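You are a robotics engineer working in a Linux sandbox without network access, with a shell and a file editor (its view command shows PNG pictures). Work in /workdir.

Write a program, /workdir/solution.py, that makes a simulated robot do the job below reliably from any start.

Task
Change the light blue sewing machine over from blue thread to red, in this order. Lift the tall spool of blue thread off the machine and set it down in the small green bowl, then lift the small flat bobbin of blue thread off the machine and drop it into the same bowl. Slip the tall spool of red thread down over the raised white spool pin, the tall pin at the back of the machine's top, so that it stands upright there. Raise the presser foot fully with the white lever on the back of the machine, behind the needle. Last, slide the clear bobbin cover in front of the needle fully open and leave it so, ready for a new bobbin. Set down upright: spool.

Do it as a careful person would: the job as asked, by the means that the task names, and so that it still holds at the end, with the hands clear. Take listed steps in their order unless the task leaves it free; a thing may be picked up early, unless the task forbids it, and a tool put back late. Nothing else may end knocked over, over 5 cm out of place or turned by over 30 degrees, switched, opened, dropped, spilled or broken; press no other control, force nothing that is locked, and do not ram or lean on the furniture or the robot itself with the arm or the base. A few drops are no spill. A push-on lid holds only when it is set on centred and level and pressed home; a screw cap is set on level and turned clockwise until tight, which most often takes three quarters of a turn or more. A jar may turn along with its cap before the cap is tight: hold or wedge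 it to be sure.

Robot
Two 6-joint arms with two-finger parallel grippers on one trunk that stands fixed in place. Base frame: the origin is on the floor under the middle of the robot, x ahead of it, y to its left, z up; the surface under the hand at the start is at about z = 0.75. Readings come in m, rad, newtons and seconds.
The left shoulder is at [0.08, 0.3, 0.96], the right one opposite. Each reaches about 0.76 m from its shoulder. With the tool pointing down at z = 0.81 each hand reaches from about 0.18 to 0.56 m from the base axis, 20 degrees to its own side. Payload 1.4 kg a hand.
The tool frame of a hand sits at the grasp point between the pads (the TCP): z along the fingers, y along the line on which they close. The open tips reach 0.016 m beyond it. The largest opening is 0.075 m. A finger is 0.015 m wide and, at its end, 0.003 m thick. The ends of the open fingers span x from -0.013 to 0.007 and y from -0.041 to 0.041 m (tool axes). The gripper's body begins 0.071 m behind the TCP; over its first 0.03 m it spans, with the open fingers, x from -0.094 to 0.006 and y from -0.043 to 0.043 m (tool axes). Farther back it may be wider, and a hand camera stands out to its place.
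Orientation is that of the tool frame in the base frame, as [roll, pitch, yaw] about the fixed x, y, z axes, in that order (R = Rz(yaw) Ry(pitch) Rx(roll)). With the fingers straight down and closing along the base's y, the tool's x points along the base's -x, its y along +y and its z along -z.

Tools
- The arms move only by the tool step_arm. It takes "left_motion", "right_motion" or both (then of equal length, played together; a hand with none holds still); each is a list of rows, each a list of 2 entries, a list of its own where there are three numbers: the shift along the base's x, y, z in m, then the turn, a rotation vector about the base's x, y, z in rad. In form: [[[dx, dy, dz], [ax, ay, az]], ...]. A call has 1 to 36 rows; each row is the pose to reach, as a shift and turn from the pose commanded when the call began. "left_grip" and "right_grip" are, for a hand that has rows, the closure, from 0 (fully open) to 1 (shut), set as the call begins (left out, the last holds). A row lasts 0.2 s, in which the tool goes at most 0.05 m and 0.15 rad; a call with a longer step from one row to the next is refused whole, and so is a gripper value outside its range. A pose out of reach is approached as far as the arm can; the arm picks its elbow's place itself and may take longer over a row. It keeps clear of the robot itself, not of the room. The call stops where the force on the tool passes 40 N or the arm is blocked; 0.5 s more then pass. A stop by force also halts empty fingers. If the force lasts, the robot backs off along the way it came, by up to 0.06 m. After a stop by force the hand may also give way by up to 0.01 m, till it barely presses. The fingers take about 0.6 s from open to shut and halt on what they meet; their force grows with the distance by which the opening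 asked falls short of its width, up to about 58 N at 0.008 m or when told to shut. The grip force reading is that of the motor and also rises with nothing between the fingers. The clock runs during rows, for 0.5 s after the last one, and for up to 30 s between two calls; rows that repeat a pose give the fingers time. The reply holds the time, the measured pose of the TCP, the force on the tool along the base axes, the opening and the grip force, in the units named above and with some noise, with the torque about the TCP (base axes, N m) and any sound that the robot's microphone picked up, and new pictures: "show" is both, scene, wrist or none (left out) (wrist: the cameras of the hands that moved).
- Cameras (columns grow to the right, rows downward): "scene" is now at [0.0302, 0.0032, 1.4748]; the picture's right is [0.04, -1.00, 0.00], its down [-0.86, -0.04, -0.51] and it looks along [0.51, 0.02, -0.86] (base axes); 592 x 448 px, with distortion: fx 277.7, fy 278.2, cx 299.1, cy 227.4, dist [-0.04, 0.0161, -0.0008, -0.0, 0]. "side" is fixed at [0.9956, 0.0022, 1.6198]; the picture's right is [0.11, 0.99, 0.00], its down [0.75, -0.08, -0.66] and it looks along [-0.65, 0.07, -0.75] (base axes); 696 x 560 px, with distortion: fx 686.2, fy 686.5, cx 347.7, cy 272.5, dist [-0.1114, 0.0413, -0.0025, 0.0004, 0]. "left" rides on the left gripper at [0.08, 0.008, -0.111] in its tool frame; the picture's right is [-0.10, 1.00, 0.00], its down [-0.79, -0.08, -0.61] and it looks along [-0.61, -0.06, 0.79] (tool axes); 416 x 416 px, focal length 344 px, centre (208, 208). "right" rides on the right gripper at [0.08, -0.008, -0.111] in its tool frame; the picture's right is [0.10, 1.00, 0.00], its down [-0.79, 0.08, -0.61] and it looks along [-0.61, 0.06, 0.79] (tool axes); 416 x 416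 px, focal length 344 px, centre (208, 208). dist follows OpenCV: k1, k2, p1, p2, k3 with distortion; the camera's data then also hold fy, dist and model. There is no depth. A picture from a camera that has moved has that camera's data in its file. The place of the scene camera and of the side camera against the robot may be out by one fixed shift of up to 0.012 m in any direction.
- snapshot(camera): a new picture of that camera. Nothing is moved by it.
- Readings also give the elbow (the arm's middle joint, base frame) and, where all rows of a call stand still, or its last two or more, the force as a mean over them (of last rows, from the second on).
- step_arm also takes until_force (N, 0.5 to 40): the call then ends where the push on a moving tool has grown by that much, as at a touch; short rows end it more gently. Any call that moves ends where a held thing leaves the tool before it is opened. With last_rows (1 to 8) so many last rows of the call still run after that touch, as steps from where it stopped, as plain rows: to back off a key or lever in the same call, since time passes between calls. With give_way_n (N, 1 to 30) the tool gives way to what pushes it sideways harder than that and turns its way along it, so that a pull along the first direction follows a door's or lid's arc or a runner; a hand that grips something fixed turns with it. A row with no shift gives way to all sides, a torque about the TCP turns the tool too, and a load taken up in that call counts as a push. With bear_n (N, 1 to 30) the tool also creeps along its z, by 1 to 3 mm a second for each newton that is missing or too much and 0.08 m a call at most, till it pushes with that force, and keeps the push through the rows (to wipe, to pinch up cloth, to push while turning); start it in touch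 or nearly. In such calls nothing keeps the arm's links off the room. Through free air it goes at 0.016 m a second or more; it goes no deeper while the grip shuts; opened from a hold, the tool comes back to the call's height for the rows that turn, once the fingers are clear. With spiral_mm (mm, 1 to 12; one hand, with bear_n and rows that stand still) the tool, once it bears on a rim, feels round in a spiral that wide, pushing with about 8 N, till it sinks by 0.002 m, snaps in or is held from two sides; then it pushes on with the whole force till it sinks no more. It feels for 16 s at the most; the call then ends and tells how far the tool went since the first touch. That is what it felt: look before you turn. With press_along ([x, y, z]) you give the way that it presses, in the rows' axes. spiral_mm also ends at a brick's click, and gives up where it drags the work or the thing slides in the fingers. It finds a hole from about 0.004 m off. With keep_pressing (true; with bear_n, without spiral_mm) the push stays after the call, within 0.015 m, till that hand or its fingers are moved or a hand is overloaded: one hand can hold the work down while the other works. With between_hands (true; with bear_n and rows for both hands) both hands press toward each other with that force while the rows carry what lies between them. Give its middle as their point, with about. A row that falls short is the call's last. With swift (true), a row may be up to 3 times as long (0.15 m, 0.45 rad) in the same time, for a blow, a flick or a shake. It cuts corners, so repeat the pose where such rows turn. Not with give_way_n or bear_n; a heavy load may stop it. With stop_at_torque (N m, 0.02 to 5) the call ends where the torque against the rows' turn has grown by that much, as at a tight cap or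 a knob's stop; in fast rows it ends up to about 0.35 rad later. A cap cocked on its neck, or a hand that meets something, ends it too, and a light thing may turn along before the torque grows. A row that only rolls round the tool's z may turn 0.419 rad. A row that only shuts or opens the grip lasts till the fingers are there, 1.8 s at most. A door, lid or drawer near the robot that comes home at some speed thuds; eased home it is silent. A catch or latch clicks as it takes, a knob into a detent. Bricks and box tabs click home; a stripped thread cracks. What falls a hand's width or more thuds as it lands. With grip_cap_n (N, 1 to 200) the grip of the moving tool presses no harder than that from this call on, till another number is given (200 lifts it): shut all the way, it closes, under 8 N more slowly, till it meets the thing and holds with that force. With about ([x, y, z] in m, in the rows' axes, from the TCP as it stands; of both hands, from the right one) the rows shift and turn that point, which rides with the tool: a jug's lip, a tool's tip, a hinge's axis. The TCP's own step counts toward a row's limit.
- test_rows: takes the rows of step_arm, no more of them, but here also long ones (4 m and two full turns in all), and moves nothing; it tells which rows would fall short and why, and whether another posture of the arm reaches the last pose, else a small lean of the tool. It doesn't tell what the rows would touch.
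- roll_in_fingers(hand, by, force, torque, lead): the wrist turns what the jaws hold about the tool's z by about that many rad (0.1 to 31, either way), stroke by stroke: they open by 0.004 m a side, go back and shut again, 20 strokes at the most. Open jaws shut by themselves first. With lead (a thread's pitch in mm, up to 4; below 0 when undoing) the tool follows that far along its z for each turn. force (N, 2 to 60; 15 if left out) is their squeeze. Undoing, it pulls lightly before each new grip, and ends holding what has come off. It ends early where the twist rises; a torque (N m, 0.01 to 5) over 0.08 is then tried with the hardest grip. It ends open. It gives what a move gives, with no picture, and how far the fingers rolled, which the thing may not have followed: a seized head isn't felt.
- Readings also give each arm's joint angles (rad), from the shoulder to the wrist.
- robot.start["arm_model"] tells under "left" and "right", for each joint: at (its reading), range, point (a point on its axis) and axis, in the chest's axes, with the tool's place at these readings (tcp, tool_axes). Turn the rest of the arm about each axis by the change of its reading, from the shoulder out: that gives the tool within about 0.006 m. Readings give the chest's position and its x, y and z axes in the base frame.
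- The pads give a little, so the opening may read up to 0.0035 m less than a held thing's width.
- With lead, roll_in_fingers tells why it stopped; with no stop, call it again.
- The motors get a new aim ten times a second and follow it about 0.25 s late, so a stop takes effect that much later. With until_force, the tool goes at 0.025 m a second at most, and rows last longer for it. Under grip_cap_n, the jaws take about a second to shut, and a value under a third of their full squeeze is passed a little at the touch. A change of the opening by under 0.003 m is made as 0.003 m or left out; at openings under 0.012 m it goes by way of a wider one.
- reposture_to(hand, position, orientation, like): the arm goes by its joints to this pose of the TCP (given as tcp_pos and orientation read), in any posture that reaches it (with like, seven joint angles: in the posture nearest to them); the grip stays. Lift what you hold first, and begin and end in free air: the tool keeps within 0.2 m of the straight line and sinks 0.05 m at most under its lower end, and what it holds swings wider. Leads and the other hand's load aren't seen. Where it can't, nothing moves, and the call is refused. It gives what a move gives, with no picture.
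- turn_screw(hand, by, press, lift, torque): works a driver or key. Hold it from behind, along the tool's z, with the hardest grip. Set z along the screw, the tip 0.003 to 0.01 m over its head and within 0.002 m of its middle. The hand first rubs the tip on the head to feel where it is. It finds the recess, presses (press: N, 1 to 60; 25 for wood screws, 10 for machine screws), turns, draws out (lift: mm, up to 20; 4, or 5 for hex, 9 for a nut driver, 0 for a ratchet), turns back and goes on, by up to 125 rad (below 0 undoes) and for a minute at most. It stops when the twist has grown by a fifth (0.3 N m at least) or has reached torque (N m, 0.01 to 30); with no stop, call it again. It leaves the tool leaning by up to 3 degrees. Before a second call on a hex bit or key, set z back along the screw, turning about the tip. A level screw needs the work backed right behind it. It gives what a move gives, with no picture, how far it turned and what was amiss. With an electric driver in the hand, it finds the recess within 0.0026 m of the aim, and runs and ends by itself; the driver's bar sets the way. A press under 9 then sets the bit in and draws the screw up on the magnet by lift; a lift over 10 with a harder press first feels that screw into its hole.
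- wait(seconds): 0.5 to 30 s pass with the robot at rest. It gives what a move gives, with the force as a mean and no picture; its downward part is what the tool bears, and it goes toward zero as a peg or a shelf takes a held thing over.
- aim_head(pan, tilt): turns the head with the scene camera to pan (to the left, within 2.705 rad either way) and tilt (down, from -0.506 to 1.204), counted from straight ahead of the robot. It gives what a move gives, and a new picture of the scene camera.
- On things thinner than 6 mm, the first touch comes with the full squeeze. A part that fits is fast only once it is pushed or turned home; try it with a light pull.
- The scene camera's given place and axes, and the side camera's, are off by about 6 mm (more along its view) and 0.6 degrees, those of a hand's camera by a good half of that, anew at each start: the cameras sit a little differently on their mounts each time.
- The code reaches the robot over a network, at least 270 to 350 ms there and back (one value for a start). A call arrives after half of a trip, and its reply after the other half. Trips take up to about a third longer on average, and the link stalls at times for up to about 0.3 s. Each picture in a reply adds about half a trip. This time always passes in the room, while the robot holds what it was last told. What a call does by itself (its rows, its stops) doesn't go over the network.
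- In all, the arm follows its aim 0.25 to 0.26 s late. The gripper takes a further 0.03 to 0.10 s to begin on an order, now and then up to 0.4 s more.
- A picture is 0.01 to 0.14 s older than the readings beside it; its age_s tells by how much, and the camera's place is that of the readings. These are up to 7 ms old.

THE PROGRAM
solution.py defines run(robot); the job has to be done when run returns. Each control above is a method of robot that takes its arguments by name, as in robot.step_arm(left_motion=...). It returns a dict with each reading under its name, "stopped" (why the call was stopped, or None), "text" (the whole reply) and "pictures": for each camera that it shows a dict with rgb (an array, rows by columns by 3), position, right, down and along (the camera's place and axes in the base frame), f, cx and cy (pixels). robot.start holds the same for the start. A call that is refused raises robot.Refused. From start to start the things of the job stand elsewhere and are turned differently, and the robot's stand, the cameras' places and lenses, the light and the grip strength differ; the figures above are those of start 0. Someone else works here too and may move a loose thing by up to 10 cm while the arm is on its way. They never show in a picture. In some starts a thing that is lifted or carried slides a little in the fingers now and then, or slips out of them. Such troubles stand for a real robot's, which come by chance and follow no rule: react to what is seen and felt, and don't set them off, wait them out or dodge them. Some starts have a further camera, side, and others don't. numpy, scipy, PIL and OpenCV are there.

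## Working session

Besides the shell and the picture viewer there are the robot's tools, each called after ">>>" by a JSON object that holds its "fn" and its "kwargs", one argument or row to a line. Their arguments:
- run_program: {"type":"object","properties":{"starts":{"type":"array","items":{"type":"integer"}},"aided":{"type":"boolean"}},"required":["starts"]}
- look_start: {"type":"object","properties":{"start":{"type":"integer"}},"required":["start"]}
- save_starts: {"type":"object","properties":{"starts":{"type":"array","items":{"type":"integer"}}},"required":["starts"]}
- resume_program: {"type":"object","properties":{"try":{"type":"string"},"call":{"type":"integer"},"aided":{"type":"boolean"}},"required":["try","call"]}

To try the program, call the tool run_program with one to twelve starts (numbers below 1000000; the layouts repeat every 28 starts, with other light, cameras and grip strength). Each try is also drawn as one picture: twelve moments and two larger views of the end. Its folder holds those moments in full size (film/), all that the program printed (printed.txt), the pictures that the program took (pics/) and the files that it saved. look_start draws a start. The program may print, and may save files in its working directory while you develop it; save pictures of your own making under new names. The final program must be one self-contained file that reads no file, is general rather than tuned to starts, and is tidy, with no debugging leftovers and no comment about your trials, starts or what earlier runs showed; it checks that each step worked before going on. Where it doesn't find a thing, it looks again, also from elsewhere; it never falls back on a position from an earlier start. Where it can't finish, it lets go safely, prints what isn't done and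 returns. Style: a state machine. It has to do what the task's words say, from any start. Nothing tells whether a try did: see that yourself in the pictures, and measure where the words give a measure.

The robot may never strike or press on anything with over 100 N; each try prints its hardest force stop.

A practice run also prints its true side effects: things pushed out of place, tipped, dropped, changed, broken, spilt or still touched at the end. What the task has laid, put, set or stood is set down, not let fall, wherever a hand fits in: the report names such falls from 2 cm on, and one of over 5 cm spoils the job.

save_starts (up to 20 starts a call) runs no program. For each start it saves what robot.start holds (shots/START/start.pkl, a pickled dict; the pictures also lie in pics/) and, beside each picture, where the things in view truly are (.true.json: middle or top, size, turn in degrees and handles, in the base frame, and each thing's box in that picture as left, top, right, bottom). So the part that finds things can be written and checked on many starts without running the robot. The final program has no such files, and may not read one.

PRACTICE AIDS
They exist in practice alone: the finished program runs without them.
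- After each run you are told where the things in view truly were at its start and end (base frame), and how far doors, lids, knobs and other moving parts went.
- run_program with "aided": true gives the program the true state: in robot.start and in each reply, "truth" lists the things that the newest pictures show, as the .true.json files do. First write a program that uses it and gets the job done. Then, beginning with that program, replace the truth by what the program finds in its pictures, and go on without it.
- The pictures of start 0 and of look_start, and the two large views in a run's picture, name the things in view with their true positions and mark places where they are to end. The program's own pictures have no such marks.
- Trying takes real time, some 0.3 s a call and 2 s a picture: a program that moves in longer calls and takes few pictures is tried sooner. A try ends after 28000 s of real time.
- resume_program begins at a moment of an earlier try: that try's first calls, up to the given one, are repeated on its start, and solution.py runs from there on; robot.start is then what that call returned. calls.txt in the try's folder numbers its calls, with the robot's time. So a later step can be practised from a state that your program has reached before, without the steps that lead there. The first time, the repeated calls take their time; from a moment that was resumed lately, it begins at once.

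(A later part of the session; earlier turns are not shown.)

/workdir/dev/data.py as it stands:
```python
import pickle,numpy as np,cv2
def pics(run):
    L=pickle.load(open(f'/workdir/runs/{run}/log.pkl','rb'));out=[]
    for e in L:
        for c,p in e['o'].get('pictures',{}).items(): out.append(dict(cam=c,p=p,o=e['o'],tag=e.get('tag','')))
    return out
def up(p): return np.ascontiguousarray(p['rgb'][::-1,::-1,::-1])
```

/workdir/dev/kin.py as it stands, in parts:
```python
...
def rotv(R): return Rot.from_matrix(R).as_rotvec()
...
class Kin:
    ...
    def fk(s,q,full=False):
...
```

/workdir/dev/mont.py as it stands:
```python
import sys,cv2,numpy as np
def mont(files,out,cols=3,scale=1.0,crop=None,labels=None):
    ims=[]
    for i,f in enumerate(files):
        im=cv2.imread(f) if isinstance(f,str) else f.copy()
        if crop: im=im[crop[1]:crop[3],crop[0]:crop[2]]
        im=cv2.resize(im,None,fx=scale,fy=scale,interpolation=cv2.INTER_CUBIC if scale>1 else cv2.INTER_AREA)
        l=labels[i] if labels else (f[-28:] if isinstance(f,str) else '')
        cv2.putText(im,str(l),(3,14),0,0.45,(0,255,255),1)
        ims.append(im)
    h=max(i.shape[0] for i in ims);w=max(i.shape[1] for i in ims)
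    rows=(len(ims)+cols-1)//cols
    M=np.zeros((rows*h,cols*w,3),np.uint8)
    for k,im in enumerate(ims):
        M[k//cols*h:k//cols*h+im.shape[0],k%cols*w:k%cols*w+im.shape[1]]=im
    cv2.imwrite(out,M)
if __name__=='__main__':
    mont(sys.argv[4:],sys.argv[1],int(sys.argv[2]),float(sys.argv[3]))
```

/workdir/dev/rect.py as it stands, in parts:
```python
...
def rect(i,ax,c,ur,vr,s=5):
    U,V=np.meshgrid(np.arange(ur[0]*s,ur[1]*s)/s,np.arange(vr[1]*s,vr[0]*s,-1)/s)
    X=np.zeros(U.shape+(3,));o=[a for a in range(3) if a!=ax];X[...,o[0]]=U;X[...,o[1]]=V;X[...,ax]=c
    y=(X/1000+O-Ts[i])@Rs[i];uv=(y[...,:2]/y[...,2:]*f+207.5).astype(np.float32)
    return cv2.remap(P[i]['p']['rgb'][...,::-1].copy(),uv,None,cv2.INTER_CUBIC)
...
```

View /tmp/m.png

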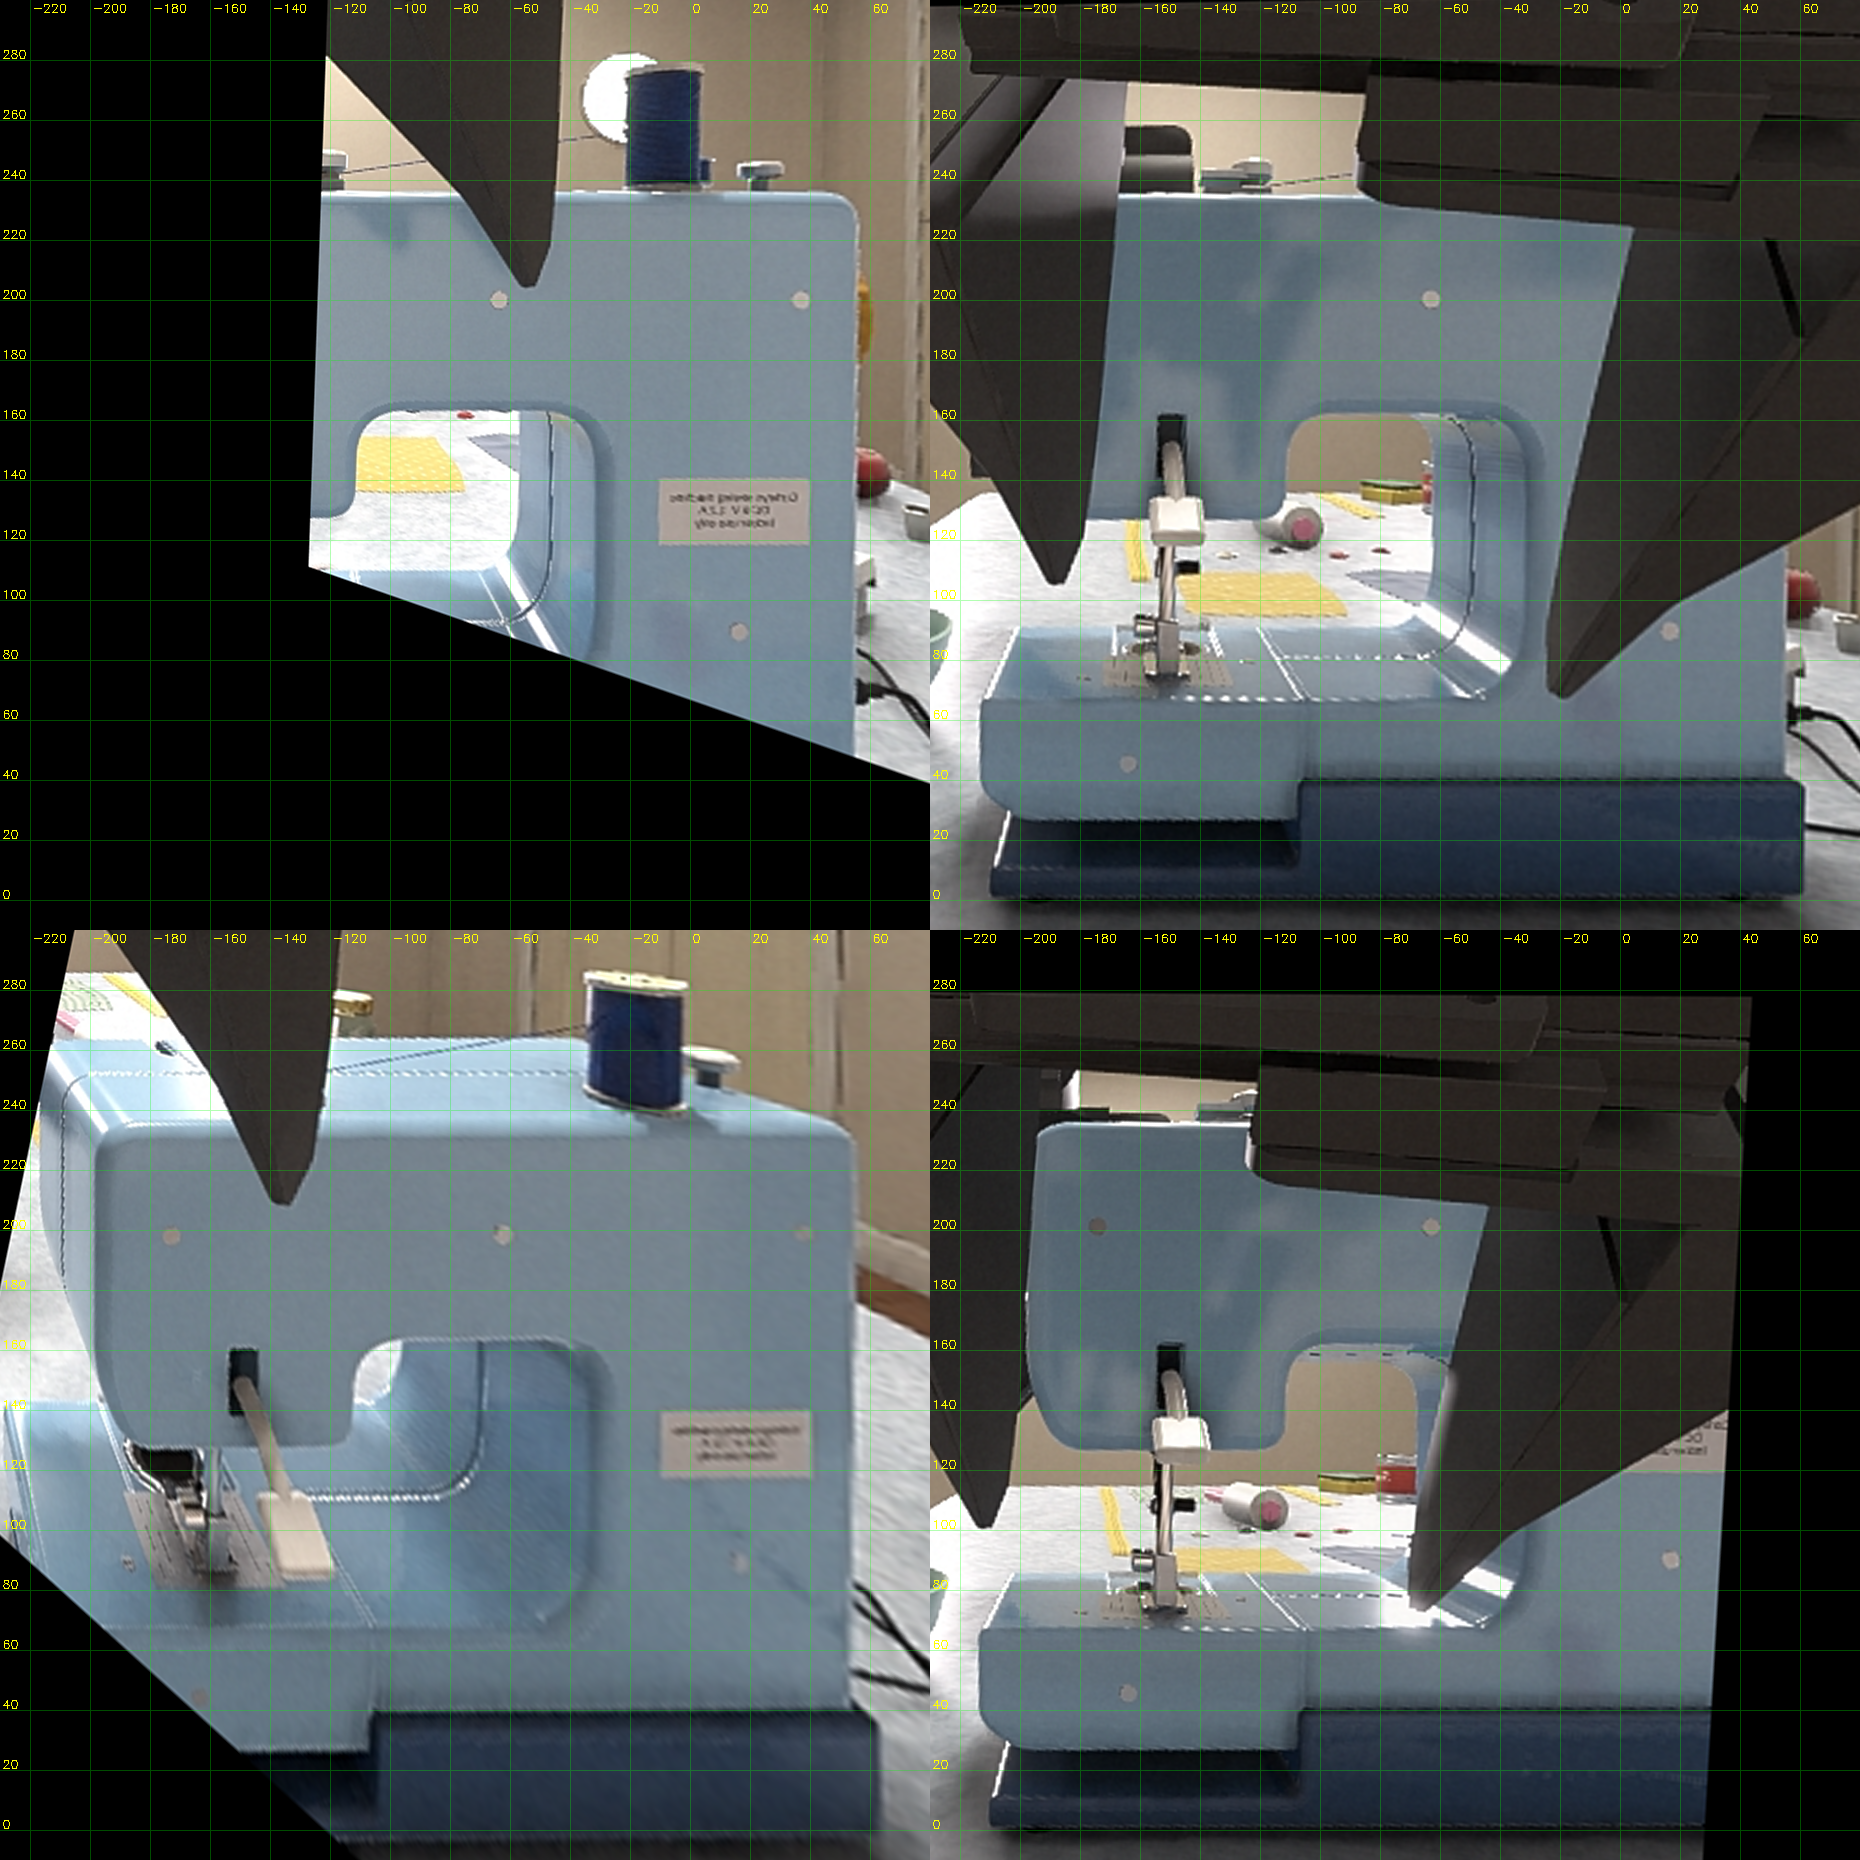

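View /tmp/m2.png

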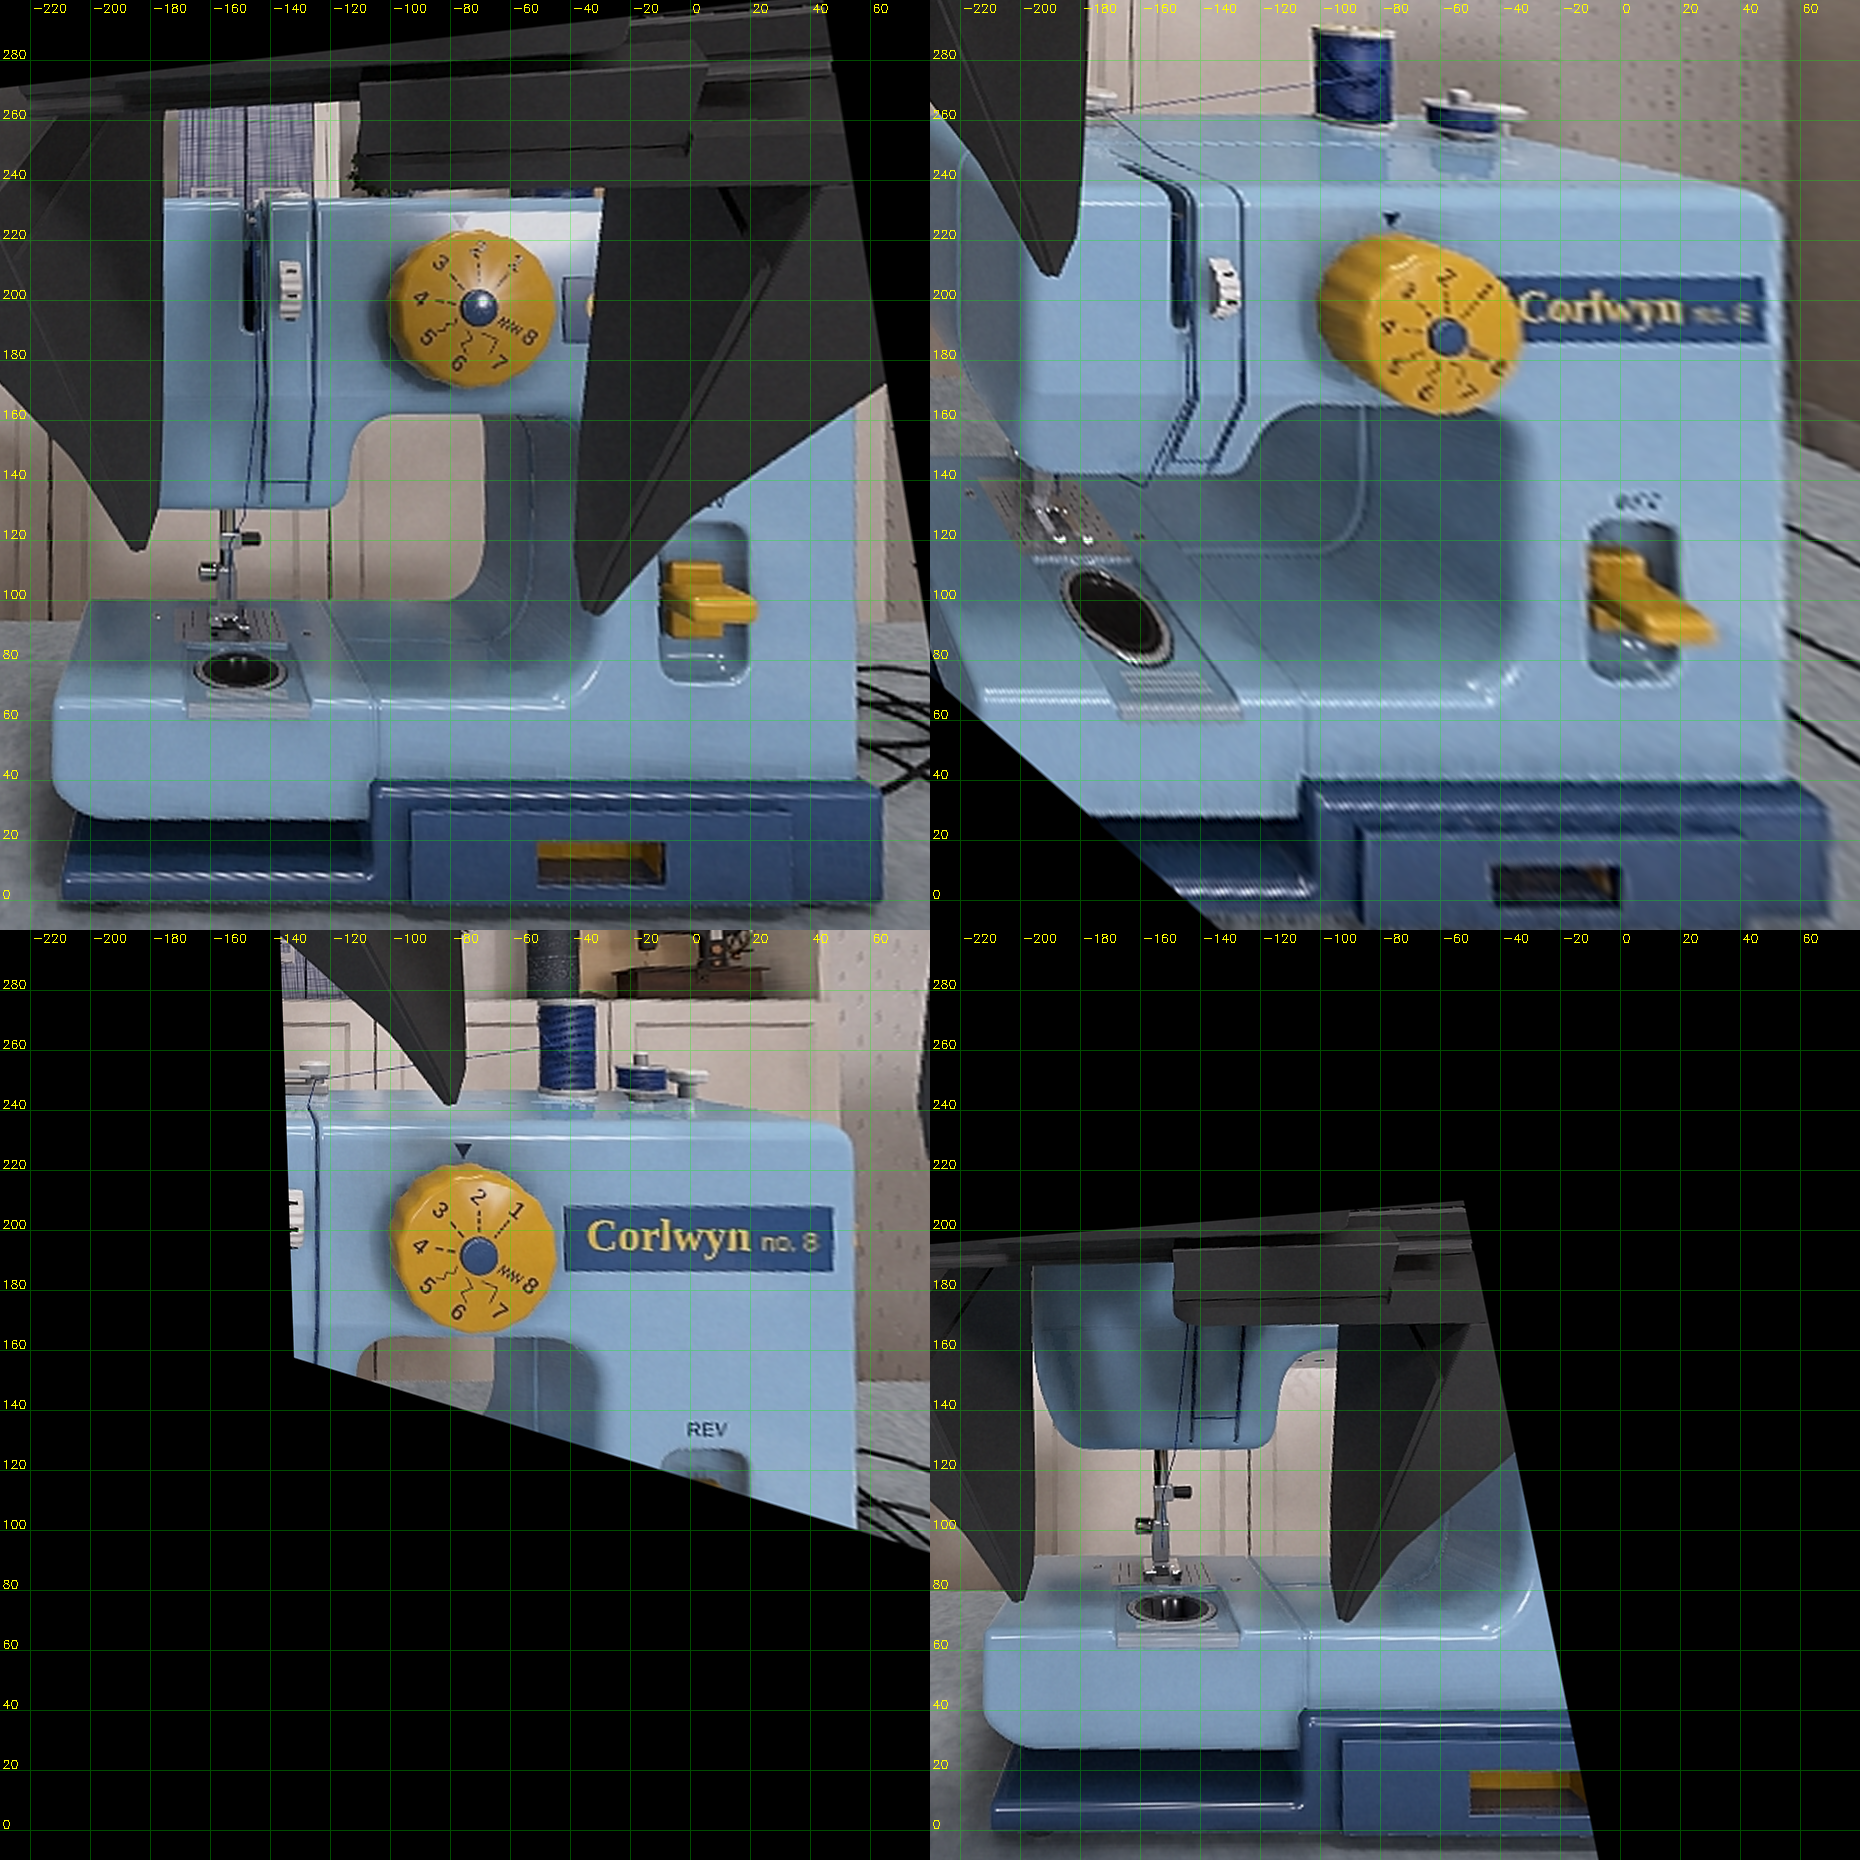

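```bash
cd /workdir
python3 - <<'E'
import sys;sys.path.insert(0,'dev')
from mont import *;from data import *;from kin import *
P=pics('004_start38');st=P[0]['o'];K={h:Kin(st['arm_model'][h],np.array(st['chest position'])) for h in('left','right')}
for i in range(4,48,3):
    h=P[i]['cam'];o=P[i]['o'];p=P[i]['p'];q=np.array(o[h+'_joint angles'])[Kin.J];t,R=K[h].fk(q)
    Rt=Rot.from_euler('xyz',o[h+'_orientation']).as_matrix();Rc=np.array([p['right'],p['down'],p['along']]).T
    print(i,((t-o[h+'_tcp_pos'])*1e3).round(1),np.degrees(rotv(R@Rt.T)).round(2),(Rt.T@(p['position']-o[h+'_tcp_pos'])*1e3).round(1),(R.T@(p['position']-t)*1e3).round(1),np.degrees(rotv(Rt.T@Rc)).round(2))
ims=[]
for h,i in(('left',4),('right',37)):
    im=up(P[i]['p']);
    for x in ((70,170),(260,360)):
        c=im[190:280,x[0]-(0 if h=='left' else -10):x[1]-(0 if h=='left' else -10)] if 0 else im[190:280,x[0]:x[1]]
        ims.append((np.clip(c/255.*1.5,0,1)**0.7*255).astype(np.uint8))
mont(ims,'/tmp/m.png',4,4,labels=['']*4)
E
```

```text
4 [-0.4  0.3 -0.7] [0.11 0.18 0.02] [  80.6    8.1 -111.4] [  80.3    8.1 -111.7] [-28.43 -31.41  91.81]
7 [-0.  -0.2 -0.6] [ 0.06  0.03 -0.03] [  80.6    8.  -111.4] [  80.4    8.2 -111.8] [-28.42 -31.52  91.78]
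10 [-0.   0.4 -0.4] [0.02 0.04 0.02] [  80.4    7.8 -111.3] [  80.     7.5 -111.2] [-28.39 -31.52  91.74]
13 [ 0.2  0.2 -0.1] [-0.   -0.05  0.02] [  80.     8.1 -111.3] [  79.8    7.8 -111.3] [-28.47 -31.52  91.7 ]
16 [-0.2 -0.1 -0.5] [-0.01 -0.01 -0.02] [  80.5    7.8 -111.6] [  80.1    7.9 -111.9] [-28.46 -31.47  91.8 ]
19 [ 0.3  0.1 -0. ] [ 0.03 -0.02  0.09] [  80.4    7.8 -111.4] [  80.5    7.8 -111.4] [-28.45 -31.44  91.77]
22 [-0.4 -0.6 -0.4] [ 0.01  0.08 -0.13] [  80.6    8.1 -111.3] [  80.5    8.4 -111.5] [-28.33 -31.56  91.81]
25 [-0.3 -0.3  0.1] [ 0.04  0.02 -0.06] [  80.6    8.2 -111.4] [  80.5    8.4 -111.1] [-28.36 -31.49  91.79]
28 [ 0.3 -0.2 -0.2] [-0.01  0.01 -0.04] [  80.4    8.1 -111.4] [  80.6    8.1 -111.8] [-28.32 -31.47  91.78]
31 [-0.   0.2  0.1] [-0.03 -0.03  0.03] [  80.6    8.3 -111.4] [  80.5    8.3 -111.3] [-28.43 -31.5   91.77]
34 [ 0.  -0.6 -0.2] [-0.01  0.1   0.07] [  80.9   -8.8 -110.2] [  80.7   -8.1 -110.1] [-30.51 -27.64  81.09]
37 [ 0.1 -0.   0.2] [ 0.05 -0.06 -0.01] [  81.4   -8.2 -110.6] [  81.4   -8.2 -110.7] [-30.46 -27.83  81.09]
40 [-0.4 -0.7  0.1] [-0.02 -0.   -0.06] [  81.6   -7.8 -110.5] [  81.1   -8.2 -109.9] [-30.45 -27.79  81.13]
43 [ 0.1 -0.2 -0. ] [-0.05 -0.05 -0.08] [  81.5   -8.  -110.6] [  81.4   -8.  -110.4] [-30.41 -27.77  81.11]
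46 [-0.1  0.3  0.3] [ 0.02 -0.08  0.03] [  81.2   -8.  -110. ] [  81.3   -8.2 -109.9] [-30.43 -27.82  81.1 ]
```

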